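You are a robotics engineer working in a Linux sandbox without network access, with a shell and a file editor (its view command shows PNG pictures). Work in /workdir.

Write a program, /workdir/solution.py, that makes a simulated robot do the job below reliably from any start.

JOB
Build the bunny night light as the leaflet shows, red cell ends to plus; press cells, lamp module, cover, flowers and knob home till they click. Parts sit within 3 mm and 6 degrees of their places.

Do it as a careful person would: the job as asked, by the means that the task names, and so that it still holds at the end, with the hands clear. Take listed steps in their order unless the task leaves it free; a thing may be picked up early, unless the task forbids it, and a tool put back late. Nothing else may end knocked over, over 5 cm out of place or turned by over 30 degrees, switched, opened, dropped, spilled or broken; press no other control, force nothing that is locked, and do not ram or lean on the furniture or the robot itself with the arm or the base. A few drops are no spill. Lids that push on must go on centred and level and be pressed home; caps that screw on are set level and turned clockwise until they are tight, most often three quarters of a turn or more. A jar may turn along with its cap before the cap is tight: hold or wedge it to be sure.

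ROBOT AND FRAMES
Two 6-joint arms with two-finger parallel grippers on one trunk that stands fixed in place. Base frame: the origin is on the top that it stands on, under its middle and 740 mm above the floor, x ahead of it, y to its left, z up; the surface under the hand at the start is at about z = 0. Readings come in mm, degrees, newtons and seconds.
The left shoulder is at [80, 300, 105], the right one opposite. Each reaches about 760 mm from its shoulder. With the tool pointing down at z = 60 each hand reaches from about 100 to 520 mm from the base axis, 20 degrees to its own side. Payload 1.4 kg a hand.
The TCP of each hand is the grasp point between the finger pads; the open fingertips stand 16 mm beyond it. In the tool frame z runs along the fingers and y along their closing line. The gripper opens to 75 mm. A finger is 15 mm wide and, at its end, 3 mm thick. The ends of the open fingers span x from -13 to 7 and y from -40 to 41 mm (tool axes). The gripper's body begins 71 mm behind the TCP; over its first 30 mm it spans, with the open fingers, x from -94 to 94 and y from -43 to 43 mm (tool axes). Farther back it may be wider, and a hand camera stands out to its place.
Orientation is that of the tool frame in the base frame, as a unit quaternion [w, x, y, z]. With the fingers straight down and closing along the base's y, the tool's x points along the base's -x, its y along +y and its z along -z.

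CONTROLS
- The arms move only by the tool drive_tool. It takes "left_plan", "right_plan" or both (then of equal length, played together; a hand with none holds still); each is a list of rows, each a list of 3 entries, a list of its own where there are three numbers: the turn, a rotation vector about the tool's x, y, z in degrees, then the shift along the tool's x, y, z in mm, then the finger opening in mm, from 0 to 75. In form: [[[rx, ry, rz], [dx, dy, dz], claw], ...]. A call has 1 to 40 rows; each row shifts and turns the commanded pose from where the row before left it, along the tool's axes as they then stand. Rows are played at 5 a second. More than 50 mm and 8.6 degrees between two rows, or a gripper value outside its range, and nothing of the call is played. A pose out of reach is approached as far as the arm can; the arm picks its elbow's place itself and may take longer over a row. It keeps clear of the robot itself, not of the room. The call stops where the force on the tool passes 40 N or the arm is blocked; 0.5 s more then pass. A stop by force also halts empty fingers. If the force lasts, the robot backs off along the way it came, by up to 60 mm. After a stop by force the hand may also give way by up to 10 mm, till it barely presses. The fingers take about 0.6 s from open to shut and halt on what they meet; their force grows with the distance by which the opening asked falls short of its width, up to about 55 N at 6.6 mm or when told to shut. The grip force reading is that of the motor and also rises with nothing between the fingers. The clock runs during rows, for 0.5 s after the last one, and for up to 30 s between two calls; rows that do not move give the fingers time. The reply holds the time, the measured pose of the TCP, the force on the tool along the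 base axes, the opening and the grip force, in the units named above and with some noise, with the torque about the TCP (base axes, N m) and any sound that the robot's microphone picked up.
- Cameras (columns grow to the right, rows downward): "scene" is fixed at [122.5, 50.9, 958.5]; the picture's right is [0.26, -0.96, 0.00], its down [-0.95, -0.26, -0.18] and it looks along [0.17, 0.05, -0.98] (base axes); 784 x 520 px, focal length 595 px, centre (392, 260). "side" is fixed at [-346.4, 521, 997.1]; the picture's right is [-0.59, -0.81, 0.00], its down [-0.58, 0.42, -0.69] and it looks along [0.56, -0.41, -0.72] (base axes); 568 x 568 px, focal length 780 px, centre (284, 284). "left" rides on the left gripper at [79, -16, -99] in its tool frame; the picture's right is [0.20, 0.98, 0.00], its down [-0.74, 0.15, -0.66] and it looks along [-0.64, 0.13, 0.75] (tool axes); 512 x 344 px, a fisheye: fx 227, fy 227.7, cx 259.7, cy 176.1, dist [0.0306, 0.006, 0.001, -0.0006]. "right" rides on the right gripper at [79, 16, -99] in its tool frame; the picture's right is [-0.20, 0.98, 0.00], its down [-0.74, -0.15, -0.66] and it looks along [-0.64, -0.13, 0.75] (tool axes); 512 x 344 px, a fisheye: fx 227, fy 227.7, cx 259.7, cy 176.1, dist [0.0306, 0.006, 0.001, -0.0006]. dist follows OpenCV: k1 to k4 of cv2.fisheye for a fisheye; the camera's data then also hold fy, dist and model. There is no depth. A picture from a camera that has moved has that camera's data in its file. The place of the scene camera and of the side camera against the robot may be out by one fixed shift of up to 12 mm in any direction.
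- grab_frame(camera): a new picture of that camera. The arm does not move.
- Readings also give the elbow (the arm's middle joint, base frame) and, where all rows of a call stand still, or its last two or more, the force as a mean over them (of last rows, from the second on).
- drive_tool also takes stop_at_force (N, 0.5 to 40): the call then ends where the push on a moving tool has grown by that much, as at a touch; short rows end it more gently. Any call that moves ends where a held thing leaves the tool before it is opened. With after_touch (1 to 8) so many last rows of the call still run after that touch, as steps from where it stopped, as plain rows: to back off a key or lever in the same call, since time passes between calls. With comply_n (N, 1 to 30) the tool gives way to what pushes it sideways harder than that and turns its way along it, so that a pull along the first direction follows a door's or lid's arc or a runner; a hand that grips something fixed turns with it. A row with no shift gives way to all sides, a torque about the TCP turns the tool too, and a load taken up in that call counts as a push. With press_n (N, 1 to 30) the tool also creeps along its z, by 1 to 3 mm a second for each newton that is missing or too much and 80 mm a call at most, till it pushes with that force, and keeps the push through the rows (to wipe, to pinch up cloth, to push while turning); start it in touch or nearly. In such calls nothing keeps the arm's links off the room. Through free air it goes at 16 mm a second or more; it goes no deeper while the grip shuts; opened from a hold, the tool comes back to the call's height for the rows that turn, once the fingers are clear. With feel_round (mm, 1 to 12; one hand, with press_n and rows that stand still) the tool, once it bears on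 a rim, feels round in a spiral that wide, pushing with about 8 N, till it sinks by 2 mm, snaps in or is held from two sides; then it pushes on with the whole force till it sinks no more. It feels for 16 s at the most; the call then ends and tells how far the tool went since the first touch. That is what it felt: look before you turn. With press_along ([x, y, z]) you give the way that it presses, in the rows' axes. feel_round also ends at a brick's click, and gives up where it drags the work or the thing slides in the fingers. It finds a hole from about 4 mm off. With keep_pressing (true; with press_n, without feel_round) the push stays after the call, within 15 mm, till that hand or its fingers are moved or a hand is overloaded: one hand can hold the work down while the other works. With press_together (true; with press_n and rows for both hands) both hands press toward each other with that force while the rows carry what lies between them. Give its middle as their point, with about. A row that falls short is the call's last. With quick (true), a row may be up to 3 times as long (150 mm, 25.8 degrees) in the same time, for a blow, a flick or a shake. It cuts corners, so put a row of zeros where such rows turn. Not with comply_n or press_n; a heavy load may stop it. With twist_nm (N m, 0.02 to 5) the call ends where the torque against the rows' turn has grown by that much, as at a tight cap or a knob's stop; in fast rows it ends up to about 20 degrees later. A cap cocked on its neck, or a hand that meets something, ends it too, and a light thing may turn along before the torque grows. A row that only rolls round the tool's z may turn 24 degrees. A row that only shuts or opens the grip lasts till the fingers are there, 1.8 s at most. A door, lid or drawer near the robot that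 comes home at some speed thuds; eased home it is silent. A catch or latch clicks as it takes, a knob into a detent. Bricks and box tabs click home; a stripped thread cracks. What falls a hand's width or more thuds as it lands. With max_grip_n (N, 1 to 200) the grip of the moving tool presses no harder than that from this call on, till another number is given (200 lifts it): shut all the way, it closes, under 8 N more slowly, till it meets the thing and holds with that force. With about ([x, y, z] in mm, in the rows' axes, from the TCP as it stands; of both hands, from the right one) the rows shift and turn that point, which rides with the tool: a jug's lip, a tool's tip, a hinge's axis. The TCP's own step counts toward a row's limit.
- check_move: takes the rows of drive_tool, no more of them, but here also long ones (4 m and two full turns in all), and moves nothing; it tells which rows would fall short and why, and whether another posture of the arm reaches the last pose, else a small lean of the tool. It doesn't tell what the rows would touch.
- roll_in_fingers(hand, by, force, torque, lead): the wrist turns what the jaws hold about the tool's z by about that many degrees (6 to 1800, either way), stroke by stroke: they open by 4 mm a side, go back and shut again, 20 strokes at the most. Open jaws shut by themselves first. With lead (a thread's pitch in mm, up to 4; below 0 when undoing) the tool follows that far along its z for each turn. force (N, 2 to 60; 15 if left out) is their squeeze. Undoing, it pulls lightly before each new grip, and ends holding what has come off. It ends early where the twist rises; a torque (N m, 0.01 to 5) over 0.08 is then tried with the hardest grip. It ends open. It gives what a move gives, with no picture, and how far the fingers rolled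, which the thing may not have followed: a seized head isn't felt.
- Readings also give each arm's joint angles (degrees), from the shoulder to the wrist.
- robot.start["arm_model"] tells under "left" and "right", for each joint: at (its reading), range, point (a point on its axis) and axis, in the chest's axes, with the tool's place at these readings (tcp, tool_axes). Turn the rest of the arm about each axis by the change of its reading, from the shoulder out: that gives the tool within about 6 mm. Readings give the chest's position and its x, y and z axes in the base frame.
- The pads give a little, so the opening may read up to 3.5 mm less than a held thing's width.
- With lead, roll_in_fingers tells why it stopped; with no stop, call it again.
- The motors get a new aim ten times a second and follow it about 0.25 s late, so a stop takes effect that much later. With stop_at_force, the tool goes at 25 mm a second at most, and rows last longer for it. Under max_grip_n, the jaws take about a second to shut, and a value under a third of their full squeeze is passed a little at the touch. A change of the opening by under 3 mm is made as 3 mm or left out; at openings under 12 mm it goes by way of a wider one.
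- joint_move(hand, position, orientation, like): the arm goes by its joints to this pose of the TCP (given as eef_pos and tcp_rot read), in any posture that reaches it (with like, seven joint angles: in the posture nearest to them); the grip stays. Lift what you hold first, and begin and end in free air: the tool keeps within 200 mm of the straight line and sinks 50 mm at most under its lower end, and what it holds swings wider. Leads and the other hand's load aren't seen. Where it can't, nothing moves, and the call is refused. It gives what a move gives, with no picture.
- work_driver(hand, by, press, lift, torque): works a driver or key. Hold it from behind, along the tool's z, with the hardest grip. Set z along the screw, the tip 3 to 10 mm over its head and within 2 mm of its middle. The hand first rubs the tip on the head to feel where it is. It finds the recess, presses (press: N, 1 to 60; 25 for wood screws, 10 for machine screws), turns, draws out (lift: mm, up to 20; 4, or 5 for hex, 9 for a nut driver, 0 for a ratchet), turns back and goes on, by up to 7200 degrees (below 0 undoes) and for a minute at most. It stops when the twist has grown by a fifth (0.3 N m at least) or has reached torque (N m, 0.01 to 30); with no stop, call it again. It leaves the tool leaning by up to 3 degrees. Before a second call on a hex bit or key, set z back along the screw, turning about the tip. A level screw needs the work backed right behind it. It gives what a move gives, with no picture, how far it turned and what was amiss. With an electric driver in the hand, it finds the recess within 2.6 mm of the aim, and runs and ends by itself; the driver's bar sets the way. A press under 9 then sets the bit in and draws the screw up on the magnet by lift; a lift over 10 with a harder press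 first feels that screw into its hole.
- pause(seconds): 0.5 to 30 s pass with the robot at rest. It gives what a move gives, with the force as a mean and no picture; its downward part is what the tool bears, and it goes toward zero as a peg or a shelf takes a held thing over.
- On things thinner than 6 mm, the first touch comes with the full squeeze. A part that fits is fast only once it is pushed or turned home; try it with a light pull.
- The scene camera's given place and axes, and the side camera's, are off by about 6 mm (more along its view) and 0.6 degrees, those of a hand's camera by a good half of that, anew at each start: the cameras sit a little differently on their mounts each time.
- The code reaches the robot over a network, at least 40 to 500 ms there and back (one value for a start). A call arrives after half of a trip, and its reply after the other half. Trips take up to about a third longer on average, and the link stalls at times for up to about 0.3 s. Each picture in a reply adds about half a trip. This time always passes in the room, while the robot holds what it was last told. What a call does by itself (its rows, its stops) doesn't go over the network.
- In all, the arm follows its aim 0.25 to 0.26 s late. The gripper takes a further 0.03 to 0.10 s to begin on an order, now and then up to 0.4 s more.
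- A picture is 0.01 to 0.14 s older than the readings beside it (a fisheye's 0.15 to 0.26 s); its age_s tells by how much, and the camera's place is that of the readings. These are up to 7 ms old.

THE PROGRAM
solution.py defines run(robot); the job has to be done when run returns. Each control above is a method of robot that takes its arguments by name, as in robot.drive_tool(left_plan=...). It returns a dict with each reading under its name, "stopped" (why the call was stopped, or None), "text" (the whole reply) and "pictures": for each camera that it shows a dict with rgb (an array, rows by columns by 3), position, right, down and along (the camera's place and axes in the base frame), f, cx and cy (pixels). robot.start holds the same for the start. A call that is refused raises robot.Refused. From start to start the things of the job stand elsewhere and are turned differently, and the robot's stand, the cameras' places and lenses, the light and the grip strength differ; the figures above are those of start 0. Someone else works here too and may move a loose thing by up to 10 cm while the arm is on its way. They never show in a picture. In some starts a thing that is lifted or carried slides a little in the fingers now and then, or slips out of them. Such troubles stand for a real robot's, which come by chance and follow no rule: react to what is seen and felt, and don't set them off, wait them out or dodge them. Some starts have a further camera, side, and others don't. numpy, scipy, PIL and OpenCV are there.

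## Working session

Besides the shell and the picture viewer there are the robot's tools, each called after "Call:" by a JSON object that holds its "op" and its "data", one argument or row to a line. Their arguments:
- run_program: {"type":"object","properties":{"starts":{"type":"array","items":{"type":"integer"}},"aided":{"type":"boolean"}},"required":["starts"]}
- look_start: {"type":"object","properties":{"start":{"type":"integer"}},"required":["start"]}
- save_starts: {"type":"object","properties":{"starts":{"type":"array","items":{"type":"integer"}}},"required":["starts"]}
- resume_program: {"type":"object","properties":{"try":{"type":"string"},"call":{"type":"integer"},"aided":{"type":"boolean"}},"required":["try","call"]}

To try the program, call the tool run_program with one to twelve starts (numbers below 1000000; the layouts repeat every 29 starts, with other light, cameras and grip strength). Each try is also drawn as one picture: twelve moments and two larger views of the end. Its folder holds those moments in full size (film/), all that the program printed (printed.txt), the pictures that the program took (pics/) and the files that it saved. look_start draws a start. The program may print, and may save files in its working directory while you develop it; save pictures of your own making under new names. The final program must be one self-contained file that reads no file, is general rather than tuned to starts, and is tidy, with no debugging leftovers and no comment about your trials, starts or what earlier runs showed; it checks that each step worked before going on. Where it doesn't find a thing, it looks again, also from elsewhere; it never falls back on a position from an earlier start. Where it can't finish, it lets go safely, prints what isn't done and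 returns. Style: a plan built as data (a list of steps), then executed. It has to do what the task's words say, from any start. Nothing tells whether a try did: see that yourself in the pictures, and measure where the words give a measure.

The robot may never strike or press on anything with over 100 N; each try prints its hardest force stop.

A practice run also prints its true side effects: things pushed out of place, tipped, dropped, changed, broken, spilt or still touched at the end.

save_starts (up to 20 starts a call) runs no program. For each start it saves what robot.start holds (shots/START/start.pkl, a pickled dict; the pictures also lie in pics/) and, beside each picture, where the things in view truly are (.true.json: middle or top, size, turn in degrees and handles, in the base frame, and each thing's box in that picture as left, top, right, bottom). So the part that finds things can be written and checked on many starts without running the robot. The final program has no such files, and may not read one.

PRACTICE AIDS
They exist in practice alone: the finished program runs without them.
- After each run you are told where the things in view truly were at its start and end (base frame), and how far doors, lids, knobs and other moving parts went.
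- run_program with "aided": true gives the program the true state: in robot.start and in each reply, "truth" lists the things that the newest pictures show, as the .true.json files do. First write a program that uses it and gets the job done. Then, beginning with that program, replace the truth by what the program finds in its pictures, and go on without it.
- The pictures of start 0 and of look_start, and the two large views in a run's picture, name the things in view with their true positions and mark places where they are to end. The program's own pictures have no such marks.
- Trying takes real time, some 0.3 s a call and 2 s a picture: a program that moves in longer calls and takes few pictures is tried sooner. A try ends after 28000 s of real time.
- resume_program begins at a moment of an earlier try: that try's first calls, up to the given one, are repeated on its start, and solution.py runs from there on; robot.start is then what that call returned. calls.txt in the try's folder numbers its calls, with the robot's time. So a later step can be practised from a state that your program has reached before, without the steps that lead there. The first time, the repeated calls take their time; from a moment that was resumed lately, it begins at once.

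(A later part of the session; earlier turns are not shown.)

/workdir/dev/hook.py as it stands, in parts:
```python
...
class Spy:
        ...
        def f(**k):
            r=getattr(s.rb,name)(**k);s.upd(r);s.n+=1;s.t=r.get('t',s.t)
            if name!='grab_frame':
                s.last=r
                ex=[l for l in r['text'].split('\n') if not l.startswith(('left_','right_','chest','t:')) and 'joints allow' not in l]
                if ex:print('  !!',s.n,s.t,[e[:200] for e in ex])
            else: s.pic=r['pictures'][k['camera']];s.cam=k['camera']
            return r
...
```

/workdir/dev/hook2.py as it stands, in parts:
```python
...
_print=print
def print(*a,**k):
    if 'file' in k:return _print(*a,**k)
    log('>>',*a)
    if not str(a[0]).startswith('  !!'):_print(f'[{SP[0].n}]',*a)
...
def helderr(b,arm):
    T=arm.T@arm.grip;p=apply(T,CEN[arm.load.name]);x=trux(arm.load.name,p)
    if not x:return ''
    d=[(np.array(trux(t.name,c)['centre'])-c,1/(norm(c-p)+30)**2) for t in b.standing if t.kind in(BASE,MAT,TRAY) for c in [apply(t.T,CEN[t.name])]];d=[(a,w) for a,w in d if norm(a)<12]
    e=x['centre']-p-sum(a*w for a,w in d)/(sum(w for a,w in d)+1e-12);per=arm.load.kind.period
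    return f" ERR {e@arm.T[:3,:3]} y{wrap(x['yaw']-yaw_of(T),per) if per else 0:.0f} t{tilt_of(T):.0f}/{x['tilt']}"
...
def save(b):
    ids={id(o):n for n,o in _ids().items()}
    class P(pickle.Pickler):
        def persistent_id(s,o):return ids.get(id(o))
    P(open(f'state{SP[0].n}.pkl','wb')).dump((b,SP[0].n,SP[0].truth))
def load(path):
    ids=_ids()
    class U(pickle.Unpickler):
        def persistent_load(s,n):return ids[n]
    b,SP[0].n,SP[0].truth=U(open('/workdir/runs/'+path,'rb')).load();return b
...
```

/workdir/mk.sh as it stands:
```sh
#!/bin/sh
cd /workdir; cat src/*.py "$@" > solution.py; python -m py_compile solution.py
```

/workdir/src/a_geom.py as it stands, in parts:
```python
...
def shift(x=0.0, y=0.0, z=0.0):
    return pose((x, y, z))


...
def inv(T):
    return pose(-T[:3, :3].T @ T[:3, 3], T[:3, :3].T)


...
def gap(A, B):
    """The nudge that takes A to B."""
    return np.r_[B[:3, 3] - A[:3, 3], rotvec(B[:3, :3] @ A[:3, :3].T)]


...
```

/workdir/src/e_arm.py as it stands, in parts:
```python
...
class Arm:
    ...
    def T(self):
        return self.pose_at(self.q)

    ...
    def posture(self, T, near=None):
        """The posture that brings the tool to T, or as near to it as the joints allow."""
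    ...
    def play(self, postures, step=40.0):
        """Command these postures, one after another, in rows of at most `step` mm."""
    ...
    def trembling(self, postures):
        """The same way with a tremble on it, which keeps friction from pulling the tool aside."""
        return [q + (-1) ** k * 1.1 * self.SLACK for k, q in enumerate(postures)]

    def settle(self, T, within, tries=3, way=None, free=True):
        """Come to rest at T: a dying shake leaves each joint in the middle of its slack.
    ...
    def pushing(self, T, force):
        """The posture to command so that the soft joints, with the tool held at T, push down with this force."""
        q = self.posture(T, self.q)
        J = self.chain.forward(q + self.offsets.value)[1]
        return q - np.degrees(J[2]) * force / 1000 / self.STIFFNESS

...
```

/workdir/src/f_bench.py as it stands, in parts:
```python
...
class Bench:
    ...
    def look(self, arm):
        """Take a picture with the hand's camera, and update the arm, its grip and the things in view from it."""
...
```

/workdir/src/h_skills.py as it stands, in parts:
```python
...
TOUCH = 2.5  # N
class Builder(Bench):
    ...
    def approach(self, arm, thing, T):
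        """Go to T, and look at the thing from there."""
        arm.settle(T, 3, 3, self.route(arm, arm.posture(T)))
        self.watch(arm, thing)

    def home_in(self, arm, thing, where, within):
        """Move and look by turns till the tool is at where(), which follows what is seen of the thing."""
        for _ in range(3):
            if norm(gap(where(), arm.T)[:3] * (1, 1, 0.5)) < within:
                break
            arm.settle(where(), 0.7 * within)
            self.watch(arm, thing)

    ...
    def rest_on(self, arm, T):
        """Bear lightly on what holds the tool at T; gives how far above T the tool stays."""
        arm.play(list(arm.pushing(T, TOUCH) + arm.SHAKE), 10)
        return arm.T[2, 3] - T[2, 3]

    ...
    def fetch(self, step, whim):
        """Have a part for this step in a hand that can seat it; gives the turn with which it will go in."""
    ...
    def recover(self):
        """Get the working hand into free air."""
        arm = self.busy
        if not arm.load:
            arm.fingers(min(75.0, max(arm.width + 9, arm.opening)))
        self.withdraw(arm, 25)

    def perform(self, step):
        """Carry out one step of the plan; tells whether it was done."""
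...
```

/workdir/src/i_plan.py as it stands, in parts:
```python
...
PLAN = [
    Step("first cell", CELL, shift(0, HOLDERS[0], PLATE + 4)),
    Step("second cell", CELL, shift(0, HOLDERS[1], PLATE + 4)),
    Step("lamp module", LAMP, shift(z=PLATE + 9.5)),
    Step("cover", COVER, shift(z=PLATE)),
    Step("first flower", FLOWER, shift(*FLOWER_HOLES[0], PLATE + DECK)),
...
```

```bash
cd /workdir && cat src/g_ways.py src/h_skills.py src/i_plan.py
```

```text
# ----------------------------------------------------------------------------
# Planning: which arm takes a thing, and how it holds it.
# ----------------------------------------------------------------------------

LEANS = ((0, 10, -10), (20, 30, -20), (40, 50, -30, -40), (45, 55, 60, 70, 80, 90, -45, -50, -55, -60, -70, -80, -90))
FIXTURES = Shape([(rod(52, 0, 45), None), (rod(30, 0, 400), None)] + [(rod(55, 0, 200, 60, y), None) for y in (300, -300)])


class Relief:
    """A map of the heights of all that stands on the table."""
    CELL = 1.5

    def __init__(self, things):
        grid = np.dstack(np.mgrid[AREA[0, 0]:AREA[1, 0]:self.CELL, AREA[0, 1]:AREA[1, 1]:self.CELL])
        self.heights = np.zeros(grid.shape[:2], np.float32)
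        for shape, T in [(FIXTURES, np.eye(4))] + [(thing.shape, thing.T) for thing in things]:
            points = apply(T, shape.points)[:, :2]
            near = ((grid >= points.min(0)) & (grid <= points.max(0))).all(-1)
            self.heights[near] = np.maximum(self.heights[near], shape.from_above(T, grid[near])[0])

    def above(self, points, margin):
        """How high these points lie over the highest ground within the margin."""
        square = np.ones((2 * round(margin / self.CELL) + 1,) * 2, np.uint8)
        cells = (points[..., 1::-1] - AREA[0, ::-1]) / self.CELL
        return points[..., 2] - sample(cv2.dilate(self.heights, square), cells, cv2.INTER_NEAREST)[..., 0]


@dataclass
class Way:
    """One way to take a thing somewhere."""
    effort: float
    arm: Arm = None
    hold: np.ndarray = None  # the tool's pose in the thing's frame
    spin: np.ndarray = None  # the turn with which the thing goes into its place


class Planner:
    def __init__(self, bench, random, whim):
        """`whim` is the size of a random part of each effort, so that a new attempt goes another way."""
        self.bench, self.relief, self.random, self.whim = bench, Relief(bench.standing), random, whim

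    def effort(self, arm, T, opening, lift):
        """How hard it is to have the tool at each of these poses and to lift it from there; inf where it can't."""
        room = np.minimum(self.relief.above(apply(T, finger_points(opening)), 1.5).min(-1) - 1,
                          self.relief.above(apply(T, PALM), 12).min(-1) - 3)
        effort, free = np.full(room.shape, np.inf), room > 0
        if free.any():
            T = T[free]
            tight = self.relief.above(apply(T, finger_points(opening)), 4.5).min(-1) < 0
            low = arm.exact(T)
            margins = arm.chain.margin(low), arm.chain.margin(arm.exact(shift(z=lift) @ T, np.nan_to_num(low)))
            total = (0.5 * np.degrees(np.arccos(np.clip(-T[:, 2, 2], -1, 1))) + 12 * tight + 2 * np.maximum(2 - room[free], 0)
                     + 0.4 * np.maximum(15 - margins[0], 0) + np.maximum(6 - margins[1], 0) + np.maximum(low[:, 2] - 140, 0))
            joints = arm.chain.frames(np.nan_to_num(low))[1]
            links = np.linspace(joints[:, 2:-1], joints[:, 3:], 6)
            clear = self.relief.above(links, 35).min((0, 2)) > 50
            effort[free] = np.where((margins[0] > 4) & (margins[1] > -4) & clear, total, np.inf)
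        return effort

    def ways(self, arm, kind, start, goal, holds, favours):
        """The best of these holds for taking a thing from `start` (None: it is in the hand) to `goal`."""
        spins = np.array([turn(z=angle) for angle in np.arange(0, 360, kind.period or 30)])
        effort = favours + self.whim * self.random.random(len(holds))
        if start is not None:
            effort = effort + self.effort(arm, start @ holds, kind.opening, 20)
        holds, effort = holds[effort < np.inf], effort[effort < np.inf]
        if not len(holds):
            return Way(np.inf)
        effort = effort[:, None] + self.effort(arm, goal @ spins @ holds[:, None], kind.width + 8, kind.clear)
        effort += self.whim * self.random.random(effort.shape)
        i, j = np.unravel_index(effort.argmin(), effort.shape)
        return Way(effort[i, j], arm, holds[i], spins[j])

    def best(self, kind, start, goal, batches=LEANS):
        """The easiest way to take a thing from one pose to another, with either arm."""
        way = Way(np.inf)
        for leans in batches:
            options = list(itertools.product((0, 2.5), kind.sides, leans))
            holds = np.array([shift(*kind.pinch) @ shift(z=rise) @ turn(z=side) @ turn(y=-lean) @ DOWN @ shift(z=kind.past - 16)
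                              for rise, side, lean in options])
            for arm in self.bench.arms.values():
                favours = np.array([2.0 * rise + 4 * (arm is not self.bench.busy) for rise, _, _ in options])
                way = min(way, self.ways(arm, kind, start, goal, holds, favours), key=lambda w: w.effort)
            if way.effort < 25 + self.whim:
                break
        return way

    def clearings(self, thing):
        """Poses, in a random order, at which the thing can stand free on the table or on a board."""
        for _ in range(3000):
            T = shift(*self.random.uniform((170, -300), (420, 300))) @ turn(z=self.random.uniform(0, 360))
            level = float(self.bench.levels(T[:3, 3]))
            under = apply(shift(z=level) @ T, np.linspace(0, thing.outer * (1, 1, 0), 6))
            if self.relief.above(under, 15).min() > -1.5 and self.relief.above(under, 0).max() < 1.5:
                yield shift(z=level) @ T

    def lay_by(self, arm):
        """A spot on which the arm can stand its load."""
        for spot in self.clearings(arm.load):
            way = self.ways(arm, arm.load.kind, None, spot, inv(arm.grip)[None], 0)
            if way.effort < np.inf:
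                return spot @ way.spin
        raise Setback("there is no room to set the %s down" % arm.load.name)

    def detour(self, thing, goal):
        """Where to set a thing down on its way to a goal that no single hold reaches, and the way there."""
        choices = []
        for spot in itertools.islice(self.clearings(thing), 60):
            onward = self.best(thing.kind, spot, goal, LEANS[:2])
            if onward.effort < np.inf:
                way = self.best(thing.kind, thing.T, spot)
                if way.effort < np.inf:
                    choices.append((way.effort + onward.effort, spot, way))
            if len(choices) >= 6:
                break
        if not choices:
            raise Setback("neither arm can bring the %s to its place" % thing.name)
        return min(choices, key=lambda choice: choice[0])[1:]


# ----------------------------------------------------------------------------
# Skills.
# ----------------------------------------------------------------------------

KIT = (TRAY, MAT, LEAFLET, BASE, COVER, CELL, CELL, LAMP, FLOWER, FLOWER, FLOWER, DIFFUSER, KNOB, BUNNY)  # easiest to find first
OUTWARD = {"left": 1, "right": -1}
LOOKOUTS = ((230, 60), (350, 60), (350, 230), (220, 200), (330, 380), (200, 400))
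FEELS = ((0, 0), (0, 0))  # where a part is tried, about its aim
PRESSES = (14, 22, 30)  # N
TOUCH = 2.5  # N


class Builder(Bench):
    def __init__(self, robot):
        super().__init__(robot)
        self.loose, self.random = [Thing(kind) for kind in KIT], np.random.default_rng(0)
        self.base, self.busy = self.loose[KIT.index(BASE)], self.arms["right"]
        self.regrip = False  # the load has to be taken anew

    def route(self, arm, goal):
        """Postures that lead to the goal over everything on the way."""
        way = np.linspace(arm.q, goal, int(np.abs(goal - arm.q).max() / 7) + 2)
        poses = arm.pose_at(way)
        points = apply(poses, arm.outer())
        room = Relief(self.standing).above(points, 40).min(-1)
        if any(thing not in self.standing and thing is not arm.load for thing in self.loose):
            room = np.minimum(room, points[..., 2].min(-1) - 85)
        height = (poses[:, 2, 3] + 15 - room).max()
        lifts = height - poses[:, 2, 3]
        return [arm.posture(shift(z=lift) @ T, q) if lift > 1 else q for q, T, lift in zip(way, poses, lifts)] + [goal]

    def park(self, arm):
        """Swing an arm out of the way; with a load it stays over the table."""
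        s = OUTWARD[arm.side]
        goal = arm.posture(shift(180, 500 * s, 190) @ turn(z=60 * s) @ turn(y=-20) @ DOWN)
        if arm.load:
            goal = self.route(arm, np.r_[10 * s, arm.q[1:]])[-2]
        if np.abs(goal - arm.q).max() > 8:
            arm.play(self.route(arm, goal) + [goal])

    def employ(self, arm):
        for other in self.arms.values():
            if other is not arm:
                self.park(other)
        self.busy = arm

    def views(self):
        """Pictures of the table from ever more places."""
        for arm in self.arms.values():
            self.park(arm)
        for camera in self.cameras:
            yield self.overview(camera)
        for arm in [self.busy] if self.busy.load else self.arms.values():
            self.employ(arm)
            for x, y in LOOKOUTS:
                T = shift(x, y * OUTWARD[arm.side], 150) @ turn(y=-10) @ DOWN
                arm.settle(T, 10, 1, self.route(arm, arm.posture(T)))
                yield self.look(arm)

    def survey(self, wanted):
        """Find what isn't known to stand anywhere, and look further till the wanted kinds are there."""
        for view in self.views():
            for thing in self.loose:
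                if thing in self.standing and not (thing.sighted or thing.hidden):
                    self.standing.remove(thing)
            for thing in self.loose:
                if thing not in self.standing and thing is not self.busy.load:
                    self.find(thing, view)
            if all(self.all(kind) for kind in wanted):
                return
        raise Setback("the %s is nowhere to be seen" % next(kind.name for kind in wanted if not self.all(kind)))

    def watch(self, arm, thing):
        """Look, and make sure that the thing is still about where it was."""
        before, view = thing.T, self.look(arm)
        if thing.hidden:
            return
        if thing.seen < 0.8:
            self.choose(thing, view, self.footings(view, thing, thing.T), 1.15 * thing.merit)
        if not thing.sighted:
            self.standing.remove(thing)
            self.find(thing, view)
        if thing not in self.standing or thing.off(before) > 10:
            raise Setback("the %s is not where it was" % thing.name)

    def approach(self, arm, thing, T):
        """Go to T, and look at the thing from there."""
        arm.settle(T, 3, 3, self.route(arm, arm.posture(T)))
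        self.watch(arm, thing)

    def home_in(self, arm, thing, where, within):
        """Move and look by turns till the tool is at where(), which follows what is seen of the thing."""
        for _ in range(3):
            if norm(gap(where(), arm.T)[:3] * (1, 1, 0.5)) < within:
                break
            arm.settle(where(), 0.7 * within)
            self.watch(arm, thing)

    def withdraw(self, arm, height):
        """Go up by this much, square to the fingers' closing line."""
        arm.play(arm.line(pose(height * upward(arm.T)) @ arm.T, 8))

    def pick(self, part, way):
        arm, kind = way.arm, part.kind

        def at(up):
            return pose(up * upward(part.T @ way.hold)) @ part.T @ way.hold

        self.employ(arm)
        arm.opening, over = kind.opening, part.top - at(0)[2, 3] + 26
        self.approach(arm, part, at(over))
        self.home_in(arm, part, lambda: at(over), 3)
        for _ in range(2):
            arm.settle(at(0), 0, free=False)
            self.watch(arm, part)
            if norm(gap(at(0), arm.T)[:2]) < 2:
                break
        arm.fingers(0, max_grip_n=kind.squeeze)
        self.standing.remove(part)
        if abs(arm.width - kind.width) > 4:
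            raise Setback("the fingers did not close on the %s" % part.name)
        arm.load, arm.grip, self.regrip = part, inv(arm.T) @ part.T, False
        arm.grip[1, 3] -= apply(arm.grip, kind.pinch)[1]
        self.withdraw(arm, 16)

    def let_go(self, arm, T):
        """Open the fingers and take them up and away from the load, which should stay at T."""
        part = arm.load
        arm.fingers(min(75.0, arm.width + 9))
        arm.load = None
        self.stand(part, T, FLAT if tilt_of(T) < 1 else ASKEW)
        self.withdraw(arm, part.top - arm.T[2, 3] + 26)

    def rest_on(self, arm, T):
        """Bear lightly on what holds the tool at T; gives how far above T the tool stays."""
        arm.play(list(arm.pushing(T, TOUCH) + arm.SHAKE), 10)
        return arm.T[2, 3] - T[2, 3]

    def press(self, arm, at, entry):
        """Press ever harder till the load clicks home; tells whether it did."""
        clicks, force = arm.clicks, TOUCH
        for limit in PRESSES:
            forces = np.linspace(force, limit, 9 if force == TOUCH else 4)[1:]
            way, force = [arm.pushing(at(entry * max(0, 1 - f / PRESSES[0])), f) for f in forces], limit
            arm.play(arm.trembling(way) + way[-1:] * 2, 10)
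            if arm.clicks > clicks:
                break
        return arm.clicks > clicks

    def ease(self, arm, at, entry):
        """Let the load sink into its place; tells whether it got there."""
        for start, end in ((entry, entry - 6), (entry - 6, 0)):
            arm.play(arm.trembling([arm.pushing(at(up), TOUCH) for up in np.linspace(start, end, 6)]))
            if self.rest_on(arm, at(end)) > 3:
                return False
        return True

    def insert(self, arm, seat):
        """Bring the load home in its seat on the base."""
        kind, aside = arm.load.kind, np.zeros(2)

        def at(up):
            return shift(*aside, up) @ self.base.T @ seat @ inv(arm.grip)

        T = at(kind.clear + 8)
        if kind is COVER:  # it hides the base from the hand's camera
            beside = [pose(s * unit(T[:3, 1] * (1, 1, 0))) @ T for s in (-100, 100)]
            T = min(beside, key=lambda T: norm(T[:3, 3] - arm.chain.points[0]))
        self.approach(arm, self.base, T)
        for aside in FEELS:
            self.home_in(arm, self.base, lambda: at(kind.clear), 1.0)
            clicks = arm.clicks
            arm.settle(at(kind.entry + 3.5), 0.5, 2, arm.trembling(arm.line(at(kind.entry + 3.5), 3)))
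            entered, push = self.rest_on(arm, at(kind.entry)) < 3, self.press if kind.clicks else self.ease
            if arm.clicks > clicks or (entered and push(arm, at, kind.entry)):
                self.rest_on(arm, at(0))
                return
            arm.play([arm.posture(at(kind.entry + 3.5), arm.q)], 8)
        self.regrip = kind not in (LAMP, FLOWER)
        raise Setback("the %s would not go home" % kind.name)

    def set_down(self, arm, spot):
        """Stand the load on a free spot."""
        def at(up):
            return shift(z=up) @ spot @ inv(arm.grip)

        arm.settle(at(20), 10, 1, self.route(arm, arm.posture(at(20))))
        self.look(arm)
        arm.settle(at(4), 2)
        self.rest_on(arm, at(0))
        self.let_go(arm, spot)

    def fetch(self, step, whim):
        """Have a part for this step in a hand that can seat it; gives the turn with which it will go in."""
        while True:
            if not self.all(BASE) or not (self.busy.load or self.all(step.kind)):
                self.survey([BASE] if self.busy.load else [BASE, step.kind])
            planner, goal, arm = Planner(self, self.random, whim), self.base.T @ step.seat, self.busy
            if arm.load:
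                way = planner.ways(arm, step.kind, None, goal, inv(arm.grip)[None], 0)
                if way.effort < np.inf and not self.regrip:
                    return way.spin
                self.set_down(arm, planner.lay_by(arm))
                continue
            way, part = min(((planner.best(step.kind, part.T, goal), part) for part in self.all(step.kind)),
                            key=lambda choice: choice[0].effort)
            if way.effort < np.inf:
                self.pick(part, way)
                return way.spin
            spot, way = planner.detour(part, goal)
            self.pick(part, way)
            self.set_down(way.arm, spot @ way.spin)

    def fit_part(self, step, whim):
        seat = step.seat @ self.fetch(step, whim)
        arm, part = self.busy, self.busy.load
        self.insert(arm, seat)
        self.let_go(arm, self.base.T @ seat)
        if not step.kind.clicks:
            self.watch(arm, part)
            if part.off(self.base.T @ seat) > 2.5:
                raise Setback("the %s does not sit in its place" % part.name)
        self.standing.remove(part)
        self.loose.remove(part)
        self.base.add(part.solids, seat)

    def recover(self):
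        """Get the working hand into free air."""
        arm = self.busy
        if not arm.load:
            arm.fingers(min(75.0, max(arm.width + 9, arm.opening)))
        self.withdraw(arm, 25)

    def perform(self, step):
        """Carry out one step of the plan; tells whether it was done."""
        for attempt in range(ATTEMPTS):
            try:
                if attempt:
                    self.recover()
                self.fit_part(step, 4.0 * attempt)
                return True
            except (Setback, self.robot.Refused) as setback:
                print("%s: %s" % (step.name, setback))
        return False


# ----------------------------------------------------------------------------
# The plan: the leaflet's steps, each with its part and that part's pose in the base's frame.
# ----------------------------------------------------------------------------

@dataclass
class Step:
    name: str
    kind: Kind
    seat: np.ndarray


ATTEMPTS = 4
PLAN = [
    Step("first cell", CELL, shift(0, HOLDERS[0], PLATE + 4)),
    Step("second cell", CELL, shift(0, HOLDERS[1], PLATE + 4)),
    Step("lamp module", LAMP, shift(z=PLATE + 9.5)),
    Step("cover", COVER, shift(z=PLATE)),
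    Step("first flower", FLOWER, shift(*FLOWER_HOLES[0], PLATE + DECK)),
    Step("second flower", FLOWER, shift(*FLOWER_HOLES[1], PLATE + DECK)),
    Step("third flower", FLOWER, shift(*FLOWER_HOLES[2], PLATE + DECK)),
    Step("knob", KNOB, shift(*SHAFT, PLATE + DECK + 1)),
    Step("diffuser", DIFFUSER, shift(z=PLATE + DECK)),
    Step("bunny", BUNNY, shift(z=PLATE + NECK)),
]


def run(robot):
    builder = Builder(robot)
    done = list(itertools.takewhile(builder.perform, PLAN))
    for arm in builder.arms.values():
        builder.park(arm)
    if len(done) < len(PLAN):
        print("Not done: " + ", ".join(step.name for step in PLAN[len(done):]))
    else:
        print("The night light is built.")
```

```bash
cd /workdir && cat dev/hook.py dev/hook2.py dev/e7.py dev/ed.py dev/sh.py dev/lib.py dev/lay.py; cat runs/017_start7/log.txt | tail -40
```

```text
import pickle,time
np.set_printoptions(precision=1,suppress=True,linewidth=170)
LOG={'views':[],'calls':[]}
class Spy:
    def __init__(s,robot):
        s.rb=robot;s.start=robot.start;s.Refused=robot.Refused;s.truth={};s.n=0;s.t=robot.start.get('t',0);s.upd(robot.start);s.last=robot.start
    def upd(s,r):
        if r.get('truth'):
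            s.now=r['truth']
            for n in {t['name'] for t in r['truth']}: s.truth[n]=[t for t in r['truth'] if t['name']==n]
    def __getattr__(s,name):
        def f(**k):
            r=getattr(s.rb,name)(**k);s.upd(r);s.n+=1;s.t=r.get('t',s.t)
            if name!='grab_frame':
                s.last=r
                ex=[l for l in r['text'].split('\n') if not l.startswith(('left_','right_','chest','t:')) and 'joints allow' not in l]
                if ex:print('  !!',s.n,s.t,[e[:200] for e in ex])
            else: s.pic=r['pictures'][k['camera']];s.cam=k['camera']
            return r
        return f
def dump(): pickle.dump(LOG,open('shots.pkl','wb'))
def tool(p,yaw=0,tilt=0): return pose(p)@turn(z=yaw)@turn(y=-tilt)@DOWN
import traceback
TN={'base':'night light base','cell':'battery cell','lamp module':'lamp module','cover':'green lamp cover','flower':'pink flower peg','knob':'wooden dimmer knob','diffuser':'yellow diffuser','bunny':'hollow bunny shade','cover board':'night light cover board','fittings board':'night light fittings board','leaflet':'night light leaflet'}
CEN={'base':(0,0,29),'cell':(0,0,7),'lamp module':(0,0,16),'cover':(0,0,23),'flower':(0,0,7),'knob':(0,0,8.5),'diffuser':(0,0,17.5),'bunny':(-9.85,-.35,38.5),'cover board':(0,0,4.5),'fittings board':(0,0,6),'leaflet':(0,20,133)}
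LF=open('log.txt','w');SP=[None]
def log(*a):print(f'{SP[0].n:3d} {SP[0].t:6.1f}',*a,file=LF,flush=True)
_print=print
def print(*a,**k):
    if 'file' in k:return _print(*a,**k)
    log('>>',*a)
    if not str(a[0]).startswith('  !!'):_print(f'[{SP[0].n}]',*a)
def trux(name,p):
    c=SP[0].truth.get(TN[name]);return min(c,key=lambda t:norm(np.array(t['centre'])-p)) if c else None
def est(th,T=None):
    T=th.T if T is None else T;p=apply(T,CEN[th.name]);x=trux(th.name,p)
    return f'{th.name} {p} y{yaw_of(T):.0f} t{tilt_of(T):.0f}'+(f" TRUE {np.int_(x['centre'])} y{x['yaw']:.0f} t{x['tilt']}" if x else '')
def helderr(b,arm):
    T=arm.T@arm.grip;p=apply(T,CEN[arm.load.name]);x=trux(arm.load.name,p)
    if not x:return ''
    d=[(np.array(trux(t.name,c)['centre'])-c,1/(norm(c-p)+30)**2) for t in b.standing if t.kind in(BASE,MAT,TRAY) for c in [apply(t.T,CEN[t.name])]];d=[(a,w) for a,w in d if norm(a)<12]
    e=x['centre']-p-sum(a*w for a,w in d)/(sum(w for a,w in d)+1e-12);per=arm.load.kind.period
    return f" ERR {e@arm.T[:3,:3]} y{wrap(x['yaw']-yaw_of(T),per) if per else 0:.0f} t{tilt_of(T):.0f}/{x['tilt']}"
def wrapm(cls,name,after=None,before=None):
    f=getattr(cls,name)
    def g(s,*a,**k):
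        c=before(s,*a) if before else None
        r=f(s,*a,**k)
        if after:after(s,r,c,*a)
        return r
    setattr(cls,name,g)
def snap(b,v,arm=None):
    pic=dict(b.robot.pic);pic['rgb']=cv2.imencode('.jpg',pic['rgb'][...,:3],[cv2.IMWRITE_JPEG_QUALITY,98,cv2.IMWRITE_JPEG_SAMPLING_FACTOR,cv2.IMWRITE_JPEG_SAMPLING_FACTOR_444])[1]
    LOG['views'].append(dict(n=b.robot.n,cam=b.robot.cam,pic=pic,T=v.T,things=[(t.name,t.T,t.seen,t.edges,t.solids if t.kind is BASE else None) for t in b.standing],truth=getattr(b.robot,'now',None),
       arms={h:dict(T=a.T,q=a.q,width=a.width,mount=a.mount,load=a.load and a.load.name,grip=a.grip) for h,a in b.arms.items()}))
def seenl(b):return ' '.join(f"{'mat' if t.kind is MAT else t.name[:4]}{t.seen*100:.0f}" for t in b.standing if t.edges>=12)
def a_look(b,v,c,arm):
    snap(b,v,arm);g=f' GRIP {gap(c[1],arm.grip)}' if arm.load and c[1] is not arm.grip else ''
    log(f"  look#{len(LOG['views'])-1} {arm.side[0]} j",gap(c[0],arm.T)[:3],seenl(b),(f'| held {arm.load.seen:.2f}/{arm.load.edges}'+helderr(b,arm) if arm.load else '')+g)
wrapm(Bench,'look',a_look,lambda b,arm:(arm.T,arm.grip))
wrapm(Bench,'overview',lambda b,v,c,cam:(snap(b,v),log(f"  {cam}#{len(LOG['views'])-1}",seenl(b))))
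wrapm(Bench,'find',lambda b,r,c,th,*a:r or log('  find',th.name+' NONE'))
wrapm(Bench,'choose',lambda b,r,c,th,*a:r and log('  find',est(th)+f' seen {th.seen:.2f}'))
wrapm(Builder,'pick',lambda b,r,c,part,way:log('  picked w',way.arm.width,'grip err',gap(inv(way.hold),way.arm.grip)),
      lambda b,part,way:log('PICK',way.arm.side,f'effort {way.effort:.0f} tool {(part.T@way.hold)[:3,2]}',est(part)))
wrapm(Builder,'insert',None,lambda b,arm,seat,*a:(setattr(b,'seat_',seat),log('INSERT',est(b.base))))
def rel(b,arm):
    if not hasattr(b,'seat_') or not arm.load:return ''
    P=arm.T@arm.grip;g=gap(b.base.T@b.seat_,P);return f"off {g[:3]} ang {g[3:]} F {b.robot.last[arm.side+'_force']} w {arm.width}"
wrapm(Builder,'rest_on',lambda b,r,c,arm,*a:log(f'  rest {r:.1f}',rel(b,arm)))
wrapm(Builder,'press',lambda b,r,c,arm,*a:log('  press',r,rel(b,arm)))
wrapm(Builder,'set_down',None,lambda b,arm,spot:log('SET DOWN',spot[:3,3],tilt_of(spot)))
def a_fit(b,r,c,step,whim):
    th=Thing(step.kind);log('DONE',est(th,b.base.T@b.seat_),'|',est(b.base))
wrapm(Builder,'fit_part',a_fit)
def _ids():return {n:o for n,o in globals().items() if isinstance(o,Kind) or (isinstance(o,type) and o.__module__==Kind.__module__)}|{'robot':SP[0]}
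def save(b):
    ids={id(o):n for n,o in _ids().items()}
    class P(pickle.Pickler):
        def persistent_id(s,o):return ids.get(id(o))
    P(open(f'state{SP[0].n}.pkl','wb')).dump((b,SP[0].n,SP[0].truth))
def load(path):
    ids=_ids()
    class U(pickle.Unpickler):
        def persistent_load(s,n):return ids[n]
    b,SP[0].n,SP[0].truth=U(open('/workdir/runs/'+path,'rb')).load();return b
_run=run
def run(robot):
    SP[0]=Spy(robot)
    try:_run(SP[0])
    except Exception:_print('CRASH',''.join([l for l in traceback.format_exc().splitlines(True) if '~~' not in l and '^^' not in l][-7:]))
    finally:log('cpu',time.process_time());dump()
def stir(b,arm,at,up,radii,force,per=8,trem=True):
    way=[arm.pushing(shift(r*np.cos(k*2*np.pi/per),r*np.sin(k*2*np.pi/per))@at(up),force) for k,r in enumerate(radii)]
    arm.play((arm.trembling(way) if trem else way)+list(arm.pushing(at(up),TOUCH)+arm.SHAKE[3:]))
def hover(b,step):
    seat=step.seat@b.fetch(step,0);arm=b.busy;b.seat_=seat;T=shift(z=step.kind.clear+8)@b.base.T@seat@inv(arm.grip);b.approach(arm,b.base,T);save(b)
def trial(b,aside,f,name):
    arm=b.busy;kind=arm.load.kind
    def at(up):return shift(*aside,up)@b.base.T@b.seat_@inv(arm.grip)
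    def now():return gap(b.base.T@b.seat_,arm.T@arm.grip)[:3]
    arm.settle(at(kind.entry+3.5),.5,2);b.rest_on(arm,at(kind.entry));a=now();f(arm,at);_print(name,aside,a,'->',now())
    arm.play(arm.trembling([arm.posture(at(u),arm.q) for u in np.linspace(now()[2],kind.entry+6,6)]),8)
def _run(robot):
    b=Builder(robot);b.perform(PLAN[3]);hover(b,PLAN[7]);arm=b.busy
    b.home_in(arm,b.base,lambda:shift(z=16)@b.base.T@b.seat_@inv(arm.grip),1)
    for name,f in(('r3 f1',lambda arm,at:stir(b,arm,at,10,np.linspace(1,3.5,21),1.,7)),('r5 f2',lambda arm,at:stir(b,arm,at,10,np.linspace(2,6,21),2.,7))):
        for aside in((2.2,0),(0,2.2),(-2.2,0),(0,-2.2)):trial(b,aside,f,name)
    b.look(arm);_print(helderr(b,arm))
def sub(p,*pairs):
    p='/workdir/'+(p if '/' in p else 'src/'+p+'.py');s=open(p).read()
    for a,b in zip(pairs[::2],pairs[1::2]):
        if isinstance(a,tuple):
            i=s.index(a[0]);j=s.index(a[1],i+1) if a[1] else len(s);s=s[:i]+b+s[j:]
        else:
            assert s.count(a)==1,(p,s.count(a),a);s=s.replace(a,b)
    open(p,'w').write(s)
from lib import *
# sh.py run i[:name] ...   whole picture, or a crop round the named thing
run=sys.argv[1];ims=[]
for a in sys.argv[2:]:
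    i,_,n=a.partition(':');v,th,s=scene(run,int(i));raw=n.endswith('!');n=n.rstrip('!')
    if n:
        c=[t for t in s['truth'] or [] if n in t['name']] ;c=[(np.array(t['centre']),max(t['size'])) for t in c] or [(apply(t.T,t.middle),2*t.radius) for t in th if n in t.name]
        ref=s['arms'][s['cam']]['T'][:3,3] if s['cam'] in s['arms'] else np.zeros(3);p,r=min(c,key=lambda c:norm(c[0]-ref))
        u=v.project(p);w=max(r*.9*v.f[0]/norm(p-v.T[:3,3]),24);k=int(np.ceil(190/w));crop=tuple(int(max(x,0)) for x in(*(u-w),*(u+w)))
        im=overlay(v,[] if raw else th,k,crop=crop);f=380/max(im.shape);im=cv2.resize(im,None,fx=f,fy=f,interpolation=cv2.INTER_AREA)
    else:im=cv2.resize(overlay(v,[] if raw else th,4,crop=(0,0,*v.size)),None,fx=.3,fy=.3,interpolation=cv2.INTER_AREA)
    cv2.putText(im,a,(3,14),0,.5,(255,0,0));ims.append(im)
sv(grid(ims,min(len(ims),4 if max(i.shape[1] for i in ims)<400 else 2)))
import sys,glob,pickle,json,time
from u import *
for _f in sorted(glob.glob('/workdir/src/*.py')): exec(compile(open(_f).read(),_f,'exec'))
np.set_printoptions(precision=2,suppress=True,linewidth=170)
def mfit(views, bodies, reach=(8, 5, 3, 2, 1.5), targets=None):
    """Move the bodies and cameras that have some give until the edges of the targets lie on the pictures."""
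    targets = bodies if targets is None else targets
    free = [x for x in list(views) + list(targets) if x.give is not None]
    nudges = np.eye(6) * 0.02
    sets = []
    for k, width in enumerate(reach):
        if k % 2 == 0 or k == len(reach) - 1:
            sets = [Edges(v, b, bodies, 3.0 if v.dist is not None else 2.0) for v in views for b in targets]
            sets = [e for e in sets if len(e.points)]
        slopes = []
        for e in sets:
            e.match(width)
            error, J = e.error(), np.zeros((len(e.points), 6 * len(free)))
            for x, moved in ((e.body, lambda T: e.error(T)), (e.view, lambda T: e.error(camera=T))):
                if x in free:
                    J[:, 6 * free.index(x):][:, :6] = np.array([moved(nudge(x.T, d)) - error for d in nudges]).T / 0.02
            slopes.append(J)
        for scale in (0.7, 0.4, 0.25) if free else ():
            stiff = np.concatenate([x.give for x in free]) ** -2
            H, g = np.diag(stiff), stiff * np.concatenate([gap(x.prior, x.T) for x in free])
            for e, J in zip(sets, slopes):
                error = e.error()
                weight = e.weight / (1 + (error / (scale * width)) ** 2) ** 2 / max(0.5, 0.25 * width) ** 2
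                H, g = H + (J.T * weight) @ J, g + J.T @ (weight * error)
            for x, d in zip(free, np.linalg.solve(H, -g).reshape(-1, 6)):
                x.T = nudge(x.T, d)
    for body in targets:
        good = [(e.weight > 0.08) & (np.abs(e.error()) < 1.0) for e in sets if e.body is body]
        body.edges = sum(map(len, good))
        body.seen = sum(g.sum() for g in good) / max(body.edges, 1)
    return sets


_B=Body;_V=View
class Body(_B):
    def __init__(s,shape,T,give=None): _B.__init__(s,shape,T);s.give=None if give is None else np.array(give,float)
class View(_V):
    def __init__(s,pic,give=None): _V.__init__(s,pic);s.give=None if give is None else np.array(give,float)
def shots(run): return pickle.load(open(glob.glob(f'/workdir/runs/{run}*')[0]+'/shots.pkl','rb'))
def overlay(v,bodies,k=3,crop=None,sets=None,flip=True,pad=12,targets=None):
    im=up(np.clip(v.rgb,0,255).astype('u1'),k)
    allp=[]
    for b in (targets or bodies):
        e=Edges(v,b,bodies,1.5)
        if not len(e.points): continue
        e.match(1.5)
        for p,w,er in zip(e.pixels(),e.weight,e.error()):
            q=tuple(np.round((p+.5)*k-.5).astype(int)); cv2.circle(im,q,0 if k<4 else 1,(0,255,255) if (w>.08 and abs(er)<1) else (255,0,255),-1)
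        allp.append(e.pixels())
    if crop is None and allp:
        a=np.vstack(allp);lo=np.maximum(a.min(0)-pad,0).astype(int);hi=(a.max(0)+pad).astype(int);crop=(lo[0],lo[1],hi[0],hi[1])
    if crop: im=im[crop[1]*k:crop[3]*k,crop[0]*k:crop[2]*k]
    return np.ascontiguousarray(im[::-1,::-1]) if flip and v.dist is not None else im
def rectify(v,T,z,hx,hy,res=.25):
    g=np.mgrid[hy:-hy:-res,-hx:hx:res]
    return np.clip(sample(v.rgb,v.project(apply(T,np.stack([g[1],g[0],g[0]*0+z],-1))),cv2.INTER_CUBIC),0,255).astype('u1')
def gridlines(im,hx,hy,res,step=10):
    im=im.copy();ov=im.copy()
    for x in np.arange(-(hx//step)*step,hx,step):
        cv2.line(ov,(int((x+hx)/res),0),(int((x+hx)/res),im.shape[0]),(0,255,255));cv2.putText(im,str(int(x)),(int((x+hx)/res),12),0,.4,(255,255,0));cv2.putText(ov,str(int(x)),(int((x+hx)/res),12),0,.4,(255,255,0))
    for y in np.arange(-(hy//step)*step,hy,step):
        cv2.line(ov,(0,int((hy-y)/res)),(im.shape[1],int((hy-y)/res)),(0,255,255));cv2.putText(im,str(int(y)),(0,int((hy-y)/res)),0,.4,(255,255,0));cv2.putText(ov,str(int(y)),(0,int((hy-y)/res)),0,.4,(255,255,0))
    return cv2.addWeighted(im,.7,ov,.3,0)
def paramfit(make,P,free,groups,iters=4,reach=2,prior=3.0,verbose=True,plain=False):
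    """groups: list of (views,[(key,body)],extra bodies). make(P)-> dict key->list of solids. Joint fit of params and poses."""
    for it in range(iters):
        sol=make(P);shp={k:Shape(s,plain) for k,s in sol.items()}
        pert={}
        for n in free:
            Q=dict(P);Q[n]+=.05;pert[n]=make(Q)
        H=np.eye(len(free))/prior**2;g=np.zeros(len(free));tot=[]
        for views,kb,extra in groups:
            for k,b in kb:b.shape=shp[k]
            bodies=[b for k,b in kb]
            sets=mfit(views,bodies+extra,(reach*1.5,reach,reach),targets=bodies)
            fr=[x for x in list(views)+bodies if x.give is not None]
            stiff=np.concatenate([x.give for x in fr])**-2
            A=np.diag(np.r_[np.zeros(len(free)),stiff]);bb=np.r_[np.zeros(len(free)),stiff*np.concatenate([gap(x.prior,x.T) for x in fr])]
            for e in sets:
                key=[k for k,b in kb if b is e.body][0]
                allp=np.vstack([s[0] for s in sol[key]])
                # express edge points by the two hull vertices of their edge
                sh=e.body.shape
                a=sh.ends[:,0];d=sh.ends[:,1]-a
                t=np.clip(((e.points[:,None]-a)*d).sum(-1)/(d*d).sum(-1),0,1)
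                i=np.linalg.norm(a+t[...,None]*d-e.points[:,None],axis=-1).argmin(1);t=t[np.arange(len(i)),i]
                own=np.concatenate([np.full(len(s[0]),k) for k,s in enumerate(sol[key])])
                ia=(np.linalg.norm(allp[None]-sh.ends[i,0][:,None],axis=-1)+(own[None]!=sh.owner[i][:,None])).argmin(1);ib=(np.linalg.norm(allp[None]-sh.ends[i,1][:,None],axis=-1)+(own[None]!=sh.owner[i][:,None])).argmin(1)
                er=e.error();J=np.zeros((len(er),len(bb)));p0=e.points
                for j,n in enumerate(free):
                    dq=np.vstack([s[0] for s in pert[n][key]])-allp
                    if not dq.any():continue
                    e.points=p0+dq[ia]*(1-t[:,None])+dq[ib]*t[:,None];J[:,j]=(e.error()-er)/.05
                e.points=p0
                for x,mv in((e.body,lambda T:e.error(T)),(e.view,lambda T:e.error(camera=T))):
                    if x in fr: J[:,len(free)+6*fr.index(x):][:,:6]=np.array([mv(nudge(x.T,d))-er for d in np.eye(6)*.02]).T/.02
                w=e.weight/(1+(er/(.5*reach))**2)**2*4
                A+=(J.T*w)@J;bb+=J.T@(w*er);tot.append(np.c_[er,e.weight])
            n=len(free);K=A[:n,n:]@np.linalg.inv(A[n:,n:])
            H+=A[:n,:n]-K@A[n:,:n];g+=bb[:n]-K@bb[n:]
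        d=np.linalg.solve(H,-g);sd=np.sqrt(np.diag(np.linalg.inv(H)))
        for n,x in zip(free,d):P[n]+=float(np.clip(x,-2,2))
        t=np.vstack(tot)
        if verbose:print(it,'n',len(t),'mad',round(np.median(np.abs(t[t[:,1]>.08,0])),3),'seen',round(((t[:,1]>.08)&(np.abs(t[:,0])<1)).mean(),3),'step',np.abs(d).max().round(2))
    print(', '.join(f'{n}={P[n]:.2f}({s:.2f})' for n,s in zip(free,sd)))
    return P
_g={}
exec(open('/workdir/src/a_geom.py').read()+open('/workdir/dev/head1.py').read(),_g);Kin=_g['Kin'];J6=_g['J6']
np.set_printoptions(precision=2,suppress=True,linewidth=170)
_sh=shots
@functools.lru_cache
def shots(run):
    L=_sh(run)
    for v in L.get('views',[]) if isinstance(L,dict) else []:
        if isinstance(v,dict) and v['pic']['rgb'].ndim<3:v['pic']['rgb']=cv2.imdecode(v['pic']['rgb'],1)
    return L
KN={k.name:k for k in globals().copy().values() if isinstance(k,Kind)}
def scene(run,i):
    s=shots(run)['views'][i];v=View(s['pic']);v.T=v.prior=s['T'];th=[]
    for n,T,seen,edges,sol in s['things']:
        t=Thing(KN[n]);t.T=t.prior=T
        if sol:t.solids=[];t.add(sol,np.eye(4))
        th.append(t)
    a=s['arms'].get(s['cam'])
    if a:
        v.screens=[(Shape([(p,None) for p,_ in finger_solids(a['width'])]),inv(a['mount']))]
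        if a['load']:t=Thing(KN[a['load']]);t.T=t.prior=a['T']@a['grip'];th.append(t)
    return v,th,s
from lib import *
def truth(n):
    out={}
    for cam in('scene','side','left','right'):
        try:t=json.load(open(f'/workdir/shots/{n}/pics/000_{cam}.true.json'))
        except FileNotFoundError:continue
        for x in (t['things'] if isinstance(t,dict) else t):out[x['name'],tuple(x['centre'])]=x
    o={}
    for (k,c),x in out.items():o.setdefault(k.split()[-1] if 'board' not in k else k.split()[-2]+'board',[]).append(x)
    return o
def TT(x,z=None):return shift(*x['centre'][:2],x['foot_top_z'][0] if z is None else z)@turn(z=x['yaw'])
if __name__=='__main__':
  for n in range(29):
    t=truth(n);st=pickle.load(open(f'../shots/{n}/start.pkl','rb'));C={h:Chain(st,h) for h in('left','right')}
    B=TT(t['base'][0],0)
    def best(src,dst,z,yaws,syms,hs=('right',),hover=25):
        res=[]
        for h in hs:
            opts=[(y,l,s) for y in yaws for l in range(-10,41,5) for s in syms]
            G=np.array([shift(z=z)@turn(z=y)@turn(y=-l)@DOWN@shift(z=-8) for y,l,s in opts]);S=np.array([dst@turn(z=s) for y,l,s in opts])
            m=np.min([C[h].margin(C[h].inverse(shift(z=dz)@X@G)) for X in(src,S) for dz in(0,hover)],0)
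            ok=[(abs(o[1]),o[1]) for o,mm in zip(opts,m) if mm>5]
            res.append(f'{min(ok)[1]:3d}' if ok else '  X')
        return '/'.join(res)
    s=f"{n:2d} B{np.round(B[:2,3])} {yaw_of(B):5.0f} "
    s+='cell '+' '.join(best(TT(c),B@shift(0,y,15),10,(0,180),(0,)) for c in t['cell'][:1] for y in HOLDERS)
    s+=' lamp '+best(TT(t['module'][0],9),B@shift(z=24),22,range(0,360,15),(0,180))
    s+=' flo '+' '.join(best(TT(t['peg'][0],9),B@shift(x,y,46),17,range(0,360,60),range(0,360,60)) for x,y in FLOWER_HOLES)
    s+=' knob '+best(TT(t['knob'][0],9),B@shift(*SHAFT,47),13,range(0,360,15),(0,))+best(TT(t['knob'][0],9),B@shift(*SHAFT,47),13,range(0,360,15),range(0,360,30))
    s+=' dif '+best(TT(t['diffuser'][0],9),B@shift(z=50),28,range(0,360,15),range(0,360,30))
    if 'cover' in t:s+=' cover '+best(TT(t['cover'][0]),B@shift(z=14),42,range(0,360,15),(0,),('left','right'),55)
    if 'shade' in t:s+=' bunny '+best(TT(t['shade'][0]),B@shift(z=46),30,(0,180),(0,),('left','right'),50)
    print(s)
  3    7.0   find fittings board [ 371.7 -185.     6. ] y96 t0 TRUE [ 377 -185    6] y-83 t0 seen 1.00
  3    7.0   find cover board [334.3 251.    4.5] y96 t0 TRUE [336 248   5] y-83 t0 seen 1.00
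  3    7.0   find leaflet [617.8  33.7 133.1] y-91 t0 TRUE [628  36 133] y-90 t0 seen 0.00
  3    7.0   find base [256.4   8.9  29. ] y104 t0 TRUE [260   7  29] y105 t0 seen 0.94
  3    7.0   find cover [384.1 255.1  32. ] y-84 t0 TRUE [385 254  32] y-83 t0 seen 0.99
  3    7.0   find cell [ 290.9 -139.5   16. ] y-84 t0 TRUE [ 296 -139   16] y-83 t0 seen 0.96
  3    7.0   find cell [ 335.8 -134.6   16. ] y-84 t0 TRUE [ 340 -134   16] y-83 t0 seen 0.96
  3    7.0   find lamp module [ 316.1 -232.9   25. ] y96 t0 TRUE [ 322 -232   25] y-83 t0 seen 0.85
  3    7.0   find flower [ 448.9 -172.5   16. ] y36 t0 TRUE [ 453 -171   16] y-83 t0 seen 0.82
  3    7.0   find flower [ 455.1 -227.2   16. ] y38 t0 TRUE [ 460 -226   16] y-83 t0 seen 0.87
  3    7.0   find flower [ 443.  -117.2   16. ] y37 t0 TRUE [ 447 -116   16] y-83 t0 seen 0.87
  3    7.0   find diffuser [ 381.  -230.8   26.5] y0 t0 TRUE [ 387 -229   27] y-81 t0 seen 0.95
  3    7.0   find knob [ 391.3 -163.6   17.5] y-0 t0 TRUE [ 396 -163   18] y-83 t0 seen 0.77
  3    7.0   find bunny [269.7 188.1  47.5] y100 t0 TRUE [273 186  47] y101 t0 seen 0.89
  3    7.0 PICK left effort 6 tool [ 0.  0. -1.] cover [383.8 255.1  32. ] y-84 t0 TRUE [385 254  32] y-83 t0
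  5   25.6   look#1 l j [1.9 1.4 4.5] mat100 cove92 bunn40 
  7   28.6   look#2 l j [ 0.4 -0.6 -0.2] mat99 cove96 bunn51 
  9   31.7   look#3 l j [-0.1 -0.1 -0.2] mat98 cove89 bunn42 
 11   34.7   picked w 39.1 grip err [-1.   0.1  0.6 -0.1 -0.  -0.3]
 11   34.7 SET DOWN [396.4  37.8   0. ] 0.0
 13   40.0   look#4 l j [-0.4  0.5 -0.5] mat98 base90 bunn88 | held 0.93/410 ERR [-1.2  0.9  0.8] y0 t2/1
 15   45.9   rest -0.0 
 17   48.1 PICK right effort 9 tool [ 0. -0. -1.] cover [396.4  37.8  23. ] y-83 t0 TRUE [397  40  23] y-83 t0
 20   62.9   look#5 r j [ 0.5 -5.9  0.9] fitt99 base79 cove95 
 22   65.9   look#6 r j [-0.  -0.3 -0.9] fitt99 base78 cove93 
 24   69.0   look#7 r j [-0.8  0.3  0.3] fitt100 base80 cove90 
 26   71.7   picked w 38.4 grip err [-0.2  0.1 -0.1 -0.1  0.1  0. ]
 26   71.7 INSERT base [256.8   6.9  29. ] y104 t0 TRUE [260   7  29] y105 t0
 29   86.3   look#8 r j [-3.1  3.6 -0. ] fitt100 mat100 base85 bunn72 | held 0.69/416 ERR [-0.2 -1.7  2.1] y0 t1/1
 33   95.9   look#9 r j [-0.3  0.8 -0.3] mat98 base99 | held 0.65/417 ERR [ 0.6 -1.2  0.7] y1 t0/0
 37  103.7   look#10 r j [-0.1  0.4  0.1] mat100 base100 | held 0.63/416 ERR [ 0.2 -0.5  0.8] y1 t0/0
 40  114.8   rest -4.6 off [-1.4  1.   2.4] ang [-0.1  0.2  0.1] F [0.3, 0.2, 0.5] w 38.4
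 42  119.2 >>   !! 42 119.2 ['heard: snap']
 42  119.2   press True off [-2.9  1.7 -2.1] ang [0.3 0.6 0.2] F [0.9, 3.4, 22.7] w 38.4
 43  122.5   rest 0.3 off [-1.3  1.   0.3] ang [0.2 0.2 0.2] F [-1.5, -0.5, 1.7] w 38.4
 45  125.1 DONE cover [257.3   7.2  37. ] y104 t0 TRUE [260   7  37] y105 t0 | base [257.3   7.2  29. ] y104 t0 TRUE [260   7  29] y105 t0
 45  125.1 PICK right effort 0 tool [ 0. -0. -1.] knob [ 393.2 -164.3   17.5] y-0 t0 TRUE [ 396 -163   18] y-83 t0
 47  132.8   look#11 r j [-0.6 -1.2  1.5] fitt100 base79 cell94 lamp87 flow78 flow74 diff95 knob5 
 47  132.8   find knob [ 383.5 -109.4   17.5] y-0 t0 TRUE [ 385 -108   18] y-82 t0 seen 0.77
 47  132.8 cpu 18.525790164
```

```bash
cd /workdir && cat > dev/e7.py <<'EOF'
def stir(b,arm,at,up,radii,force,per=8,trem=True):
    way=[arm.pushing(shift(r*np.cos(k*2*np.pi/per),r*np.sin(k*2*np.pi/per))@at(up),force) for k,r in enumerate(radii)]
    arm.play((arm.trembling(way) if trem else way)+list(arm.pushing(at(up),TOUCH)+arm.SHAKE[3:]))
def hover(b,step):
    for k in range(4):
        try:
            if k:b.recover()
            seat=step.seat@b.fetch(step,0);arm=b.busy;b.seat_=seat;T=shift(z=step.kind.clear+8)@b.base.T@seat@inv(arm.grip);b.approach(arm,b.base,T)
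            b.home_in(arm,b.base,lambda:shift(z=step.kind.clear)@b.base.T@b.seat_@inv(arm.grip),1);save(b);_print('saved',SP[0].n);return
        except Setback as e:print(e)
def trial(b,aside,f,name):
    arm=b.busy;kind=arm.load.kind
    def at(up):return shift(*aside,up)@b.base.T@b.seat_@inv(arm.grip)
    def now():return gap(b.base.T@b.seat_,arm.T@arm.grip)[:3]
    arm.settle(at(kind.entry+3.5),.5,2);b.rest_on(arm,at(kind.entry));a=now();f(arm,at);_print(name,aside,a,'->',now())
    arm.play(arm.trembling([arm.posture(at(u),arm.q) for u in np.linspace(now()[2],kind.entry+6,6)]),8)
def _run(robot):
    b=Builder(robot);b.perform(PLAN[3]);hover(b,PLAN[7]);arm=b.busy
    for name,f in(('r3 f1',lambda arm,at:stir(b,arm,at,10,np.linspace(1,3.5,21),1.,7)),('r5 f2',lambda arm,at:stir(b,arm,at,10,np.linspace(2,6,21),2.,7))):
        for aside in((2.2,0),(0,2.2),(-2.2,0),(0,-2.2)):trial(b,aside,f,name)
        b.look(arm);_print(helderr(b,arm))
EOF
./mk.sh dev/hook.py dev/hook2.py dev/e7.py
```

```text
(no output)
```

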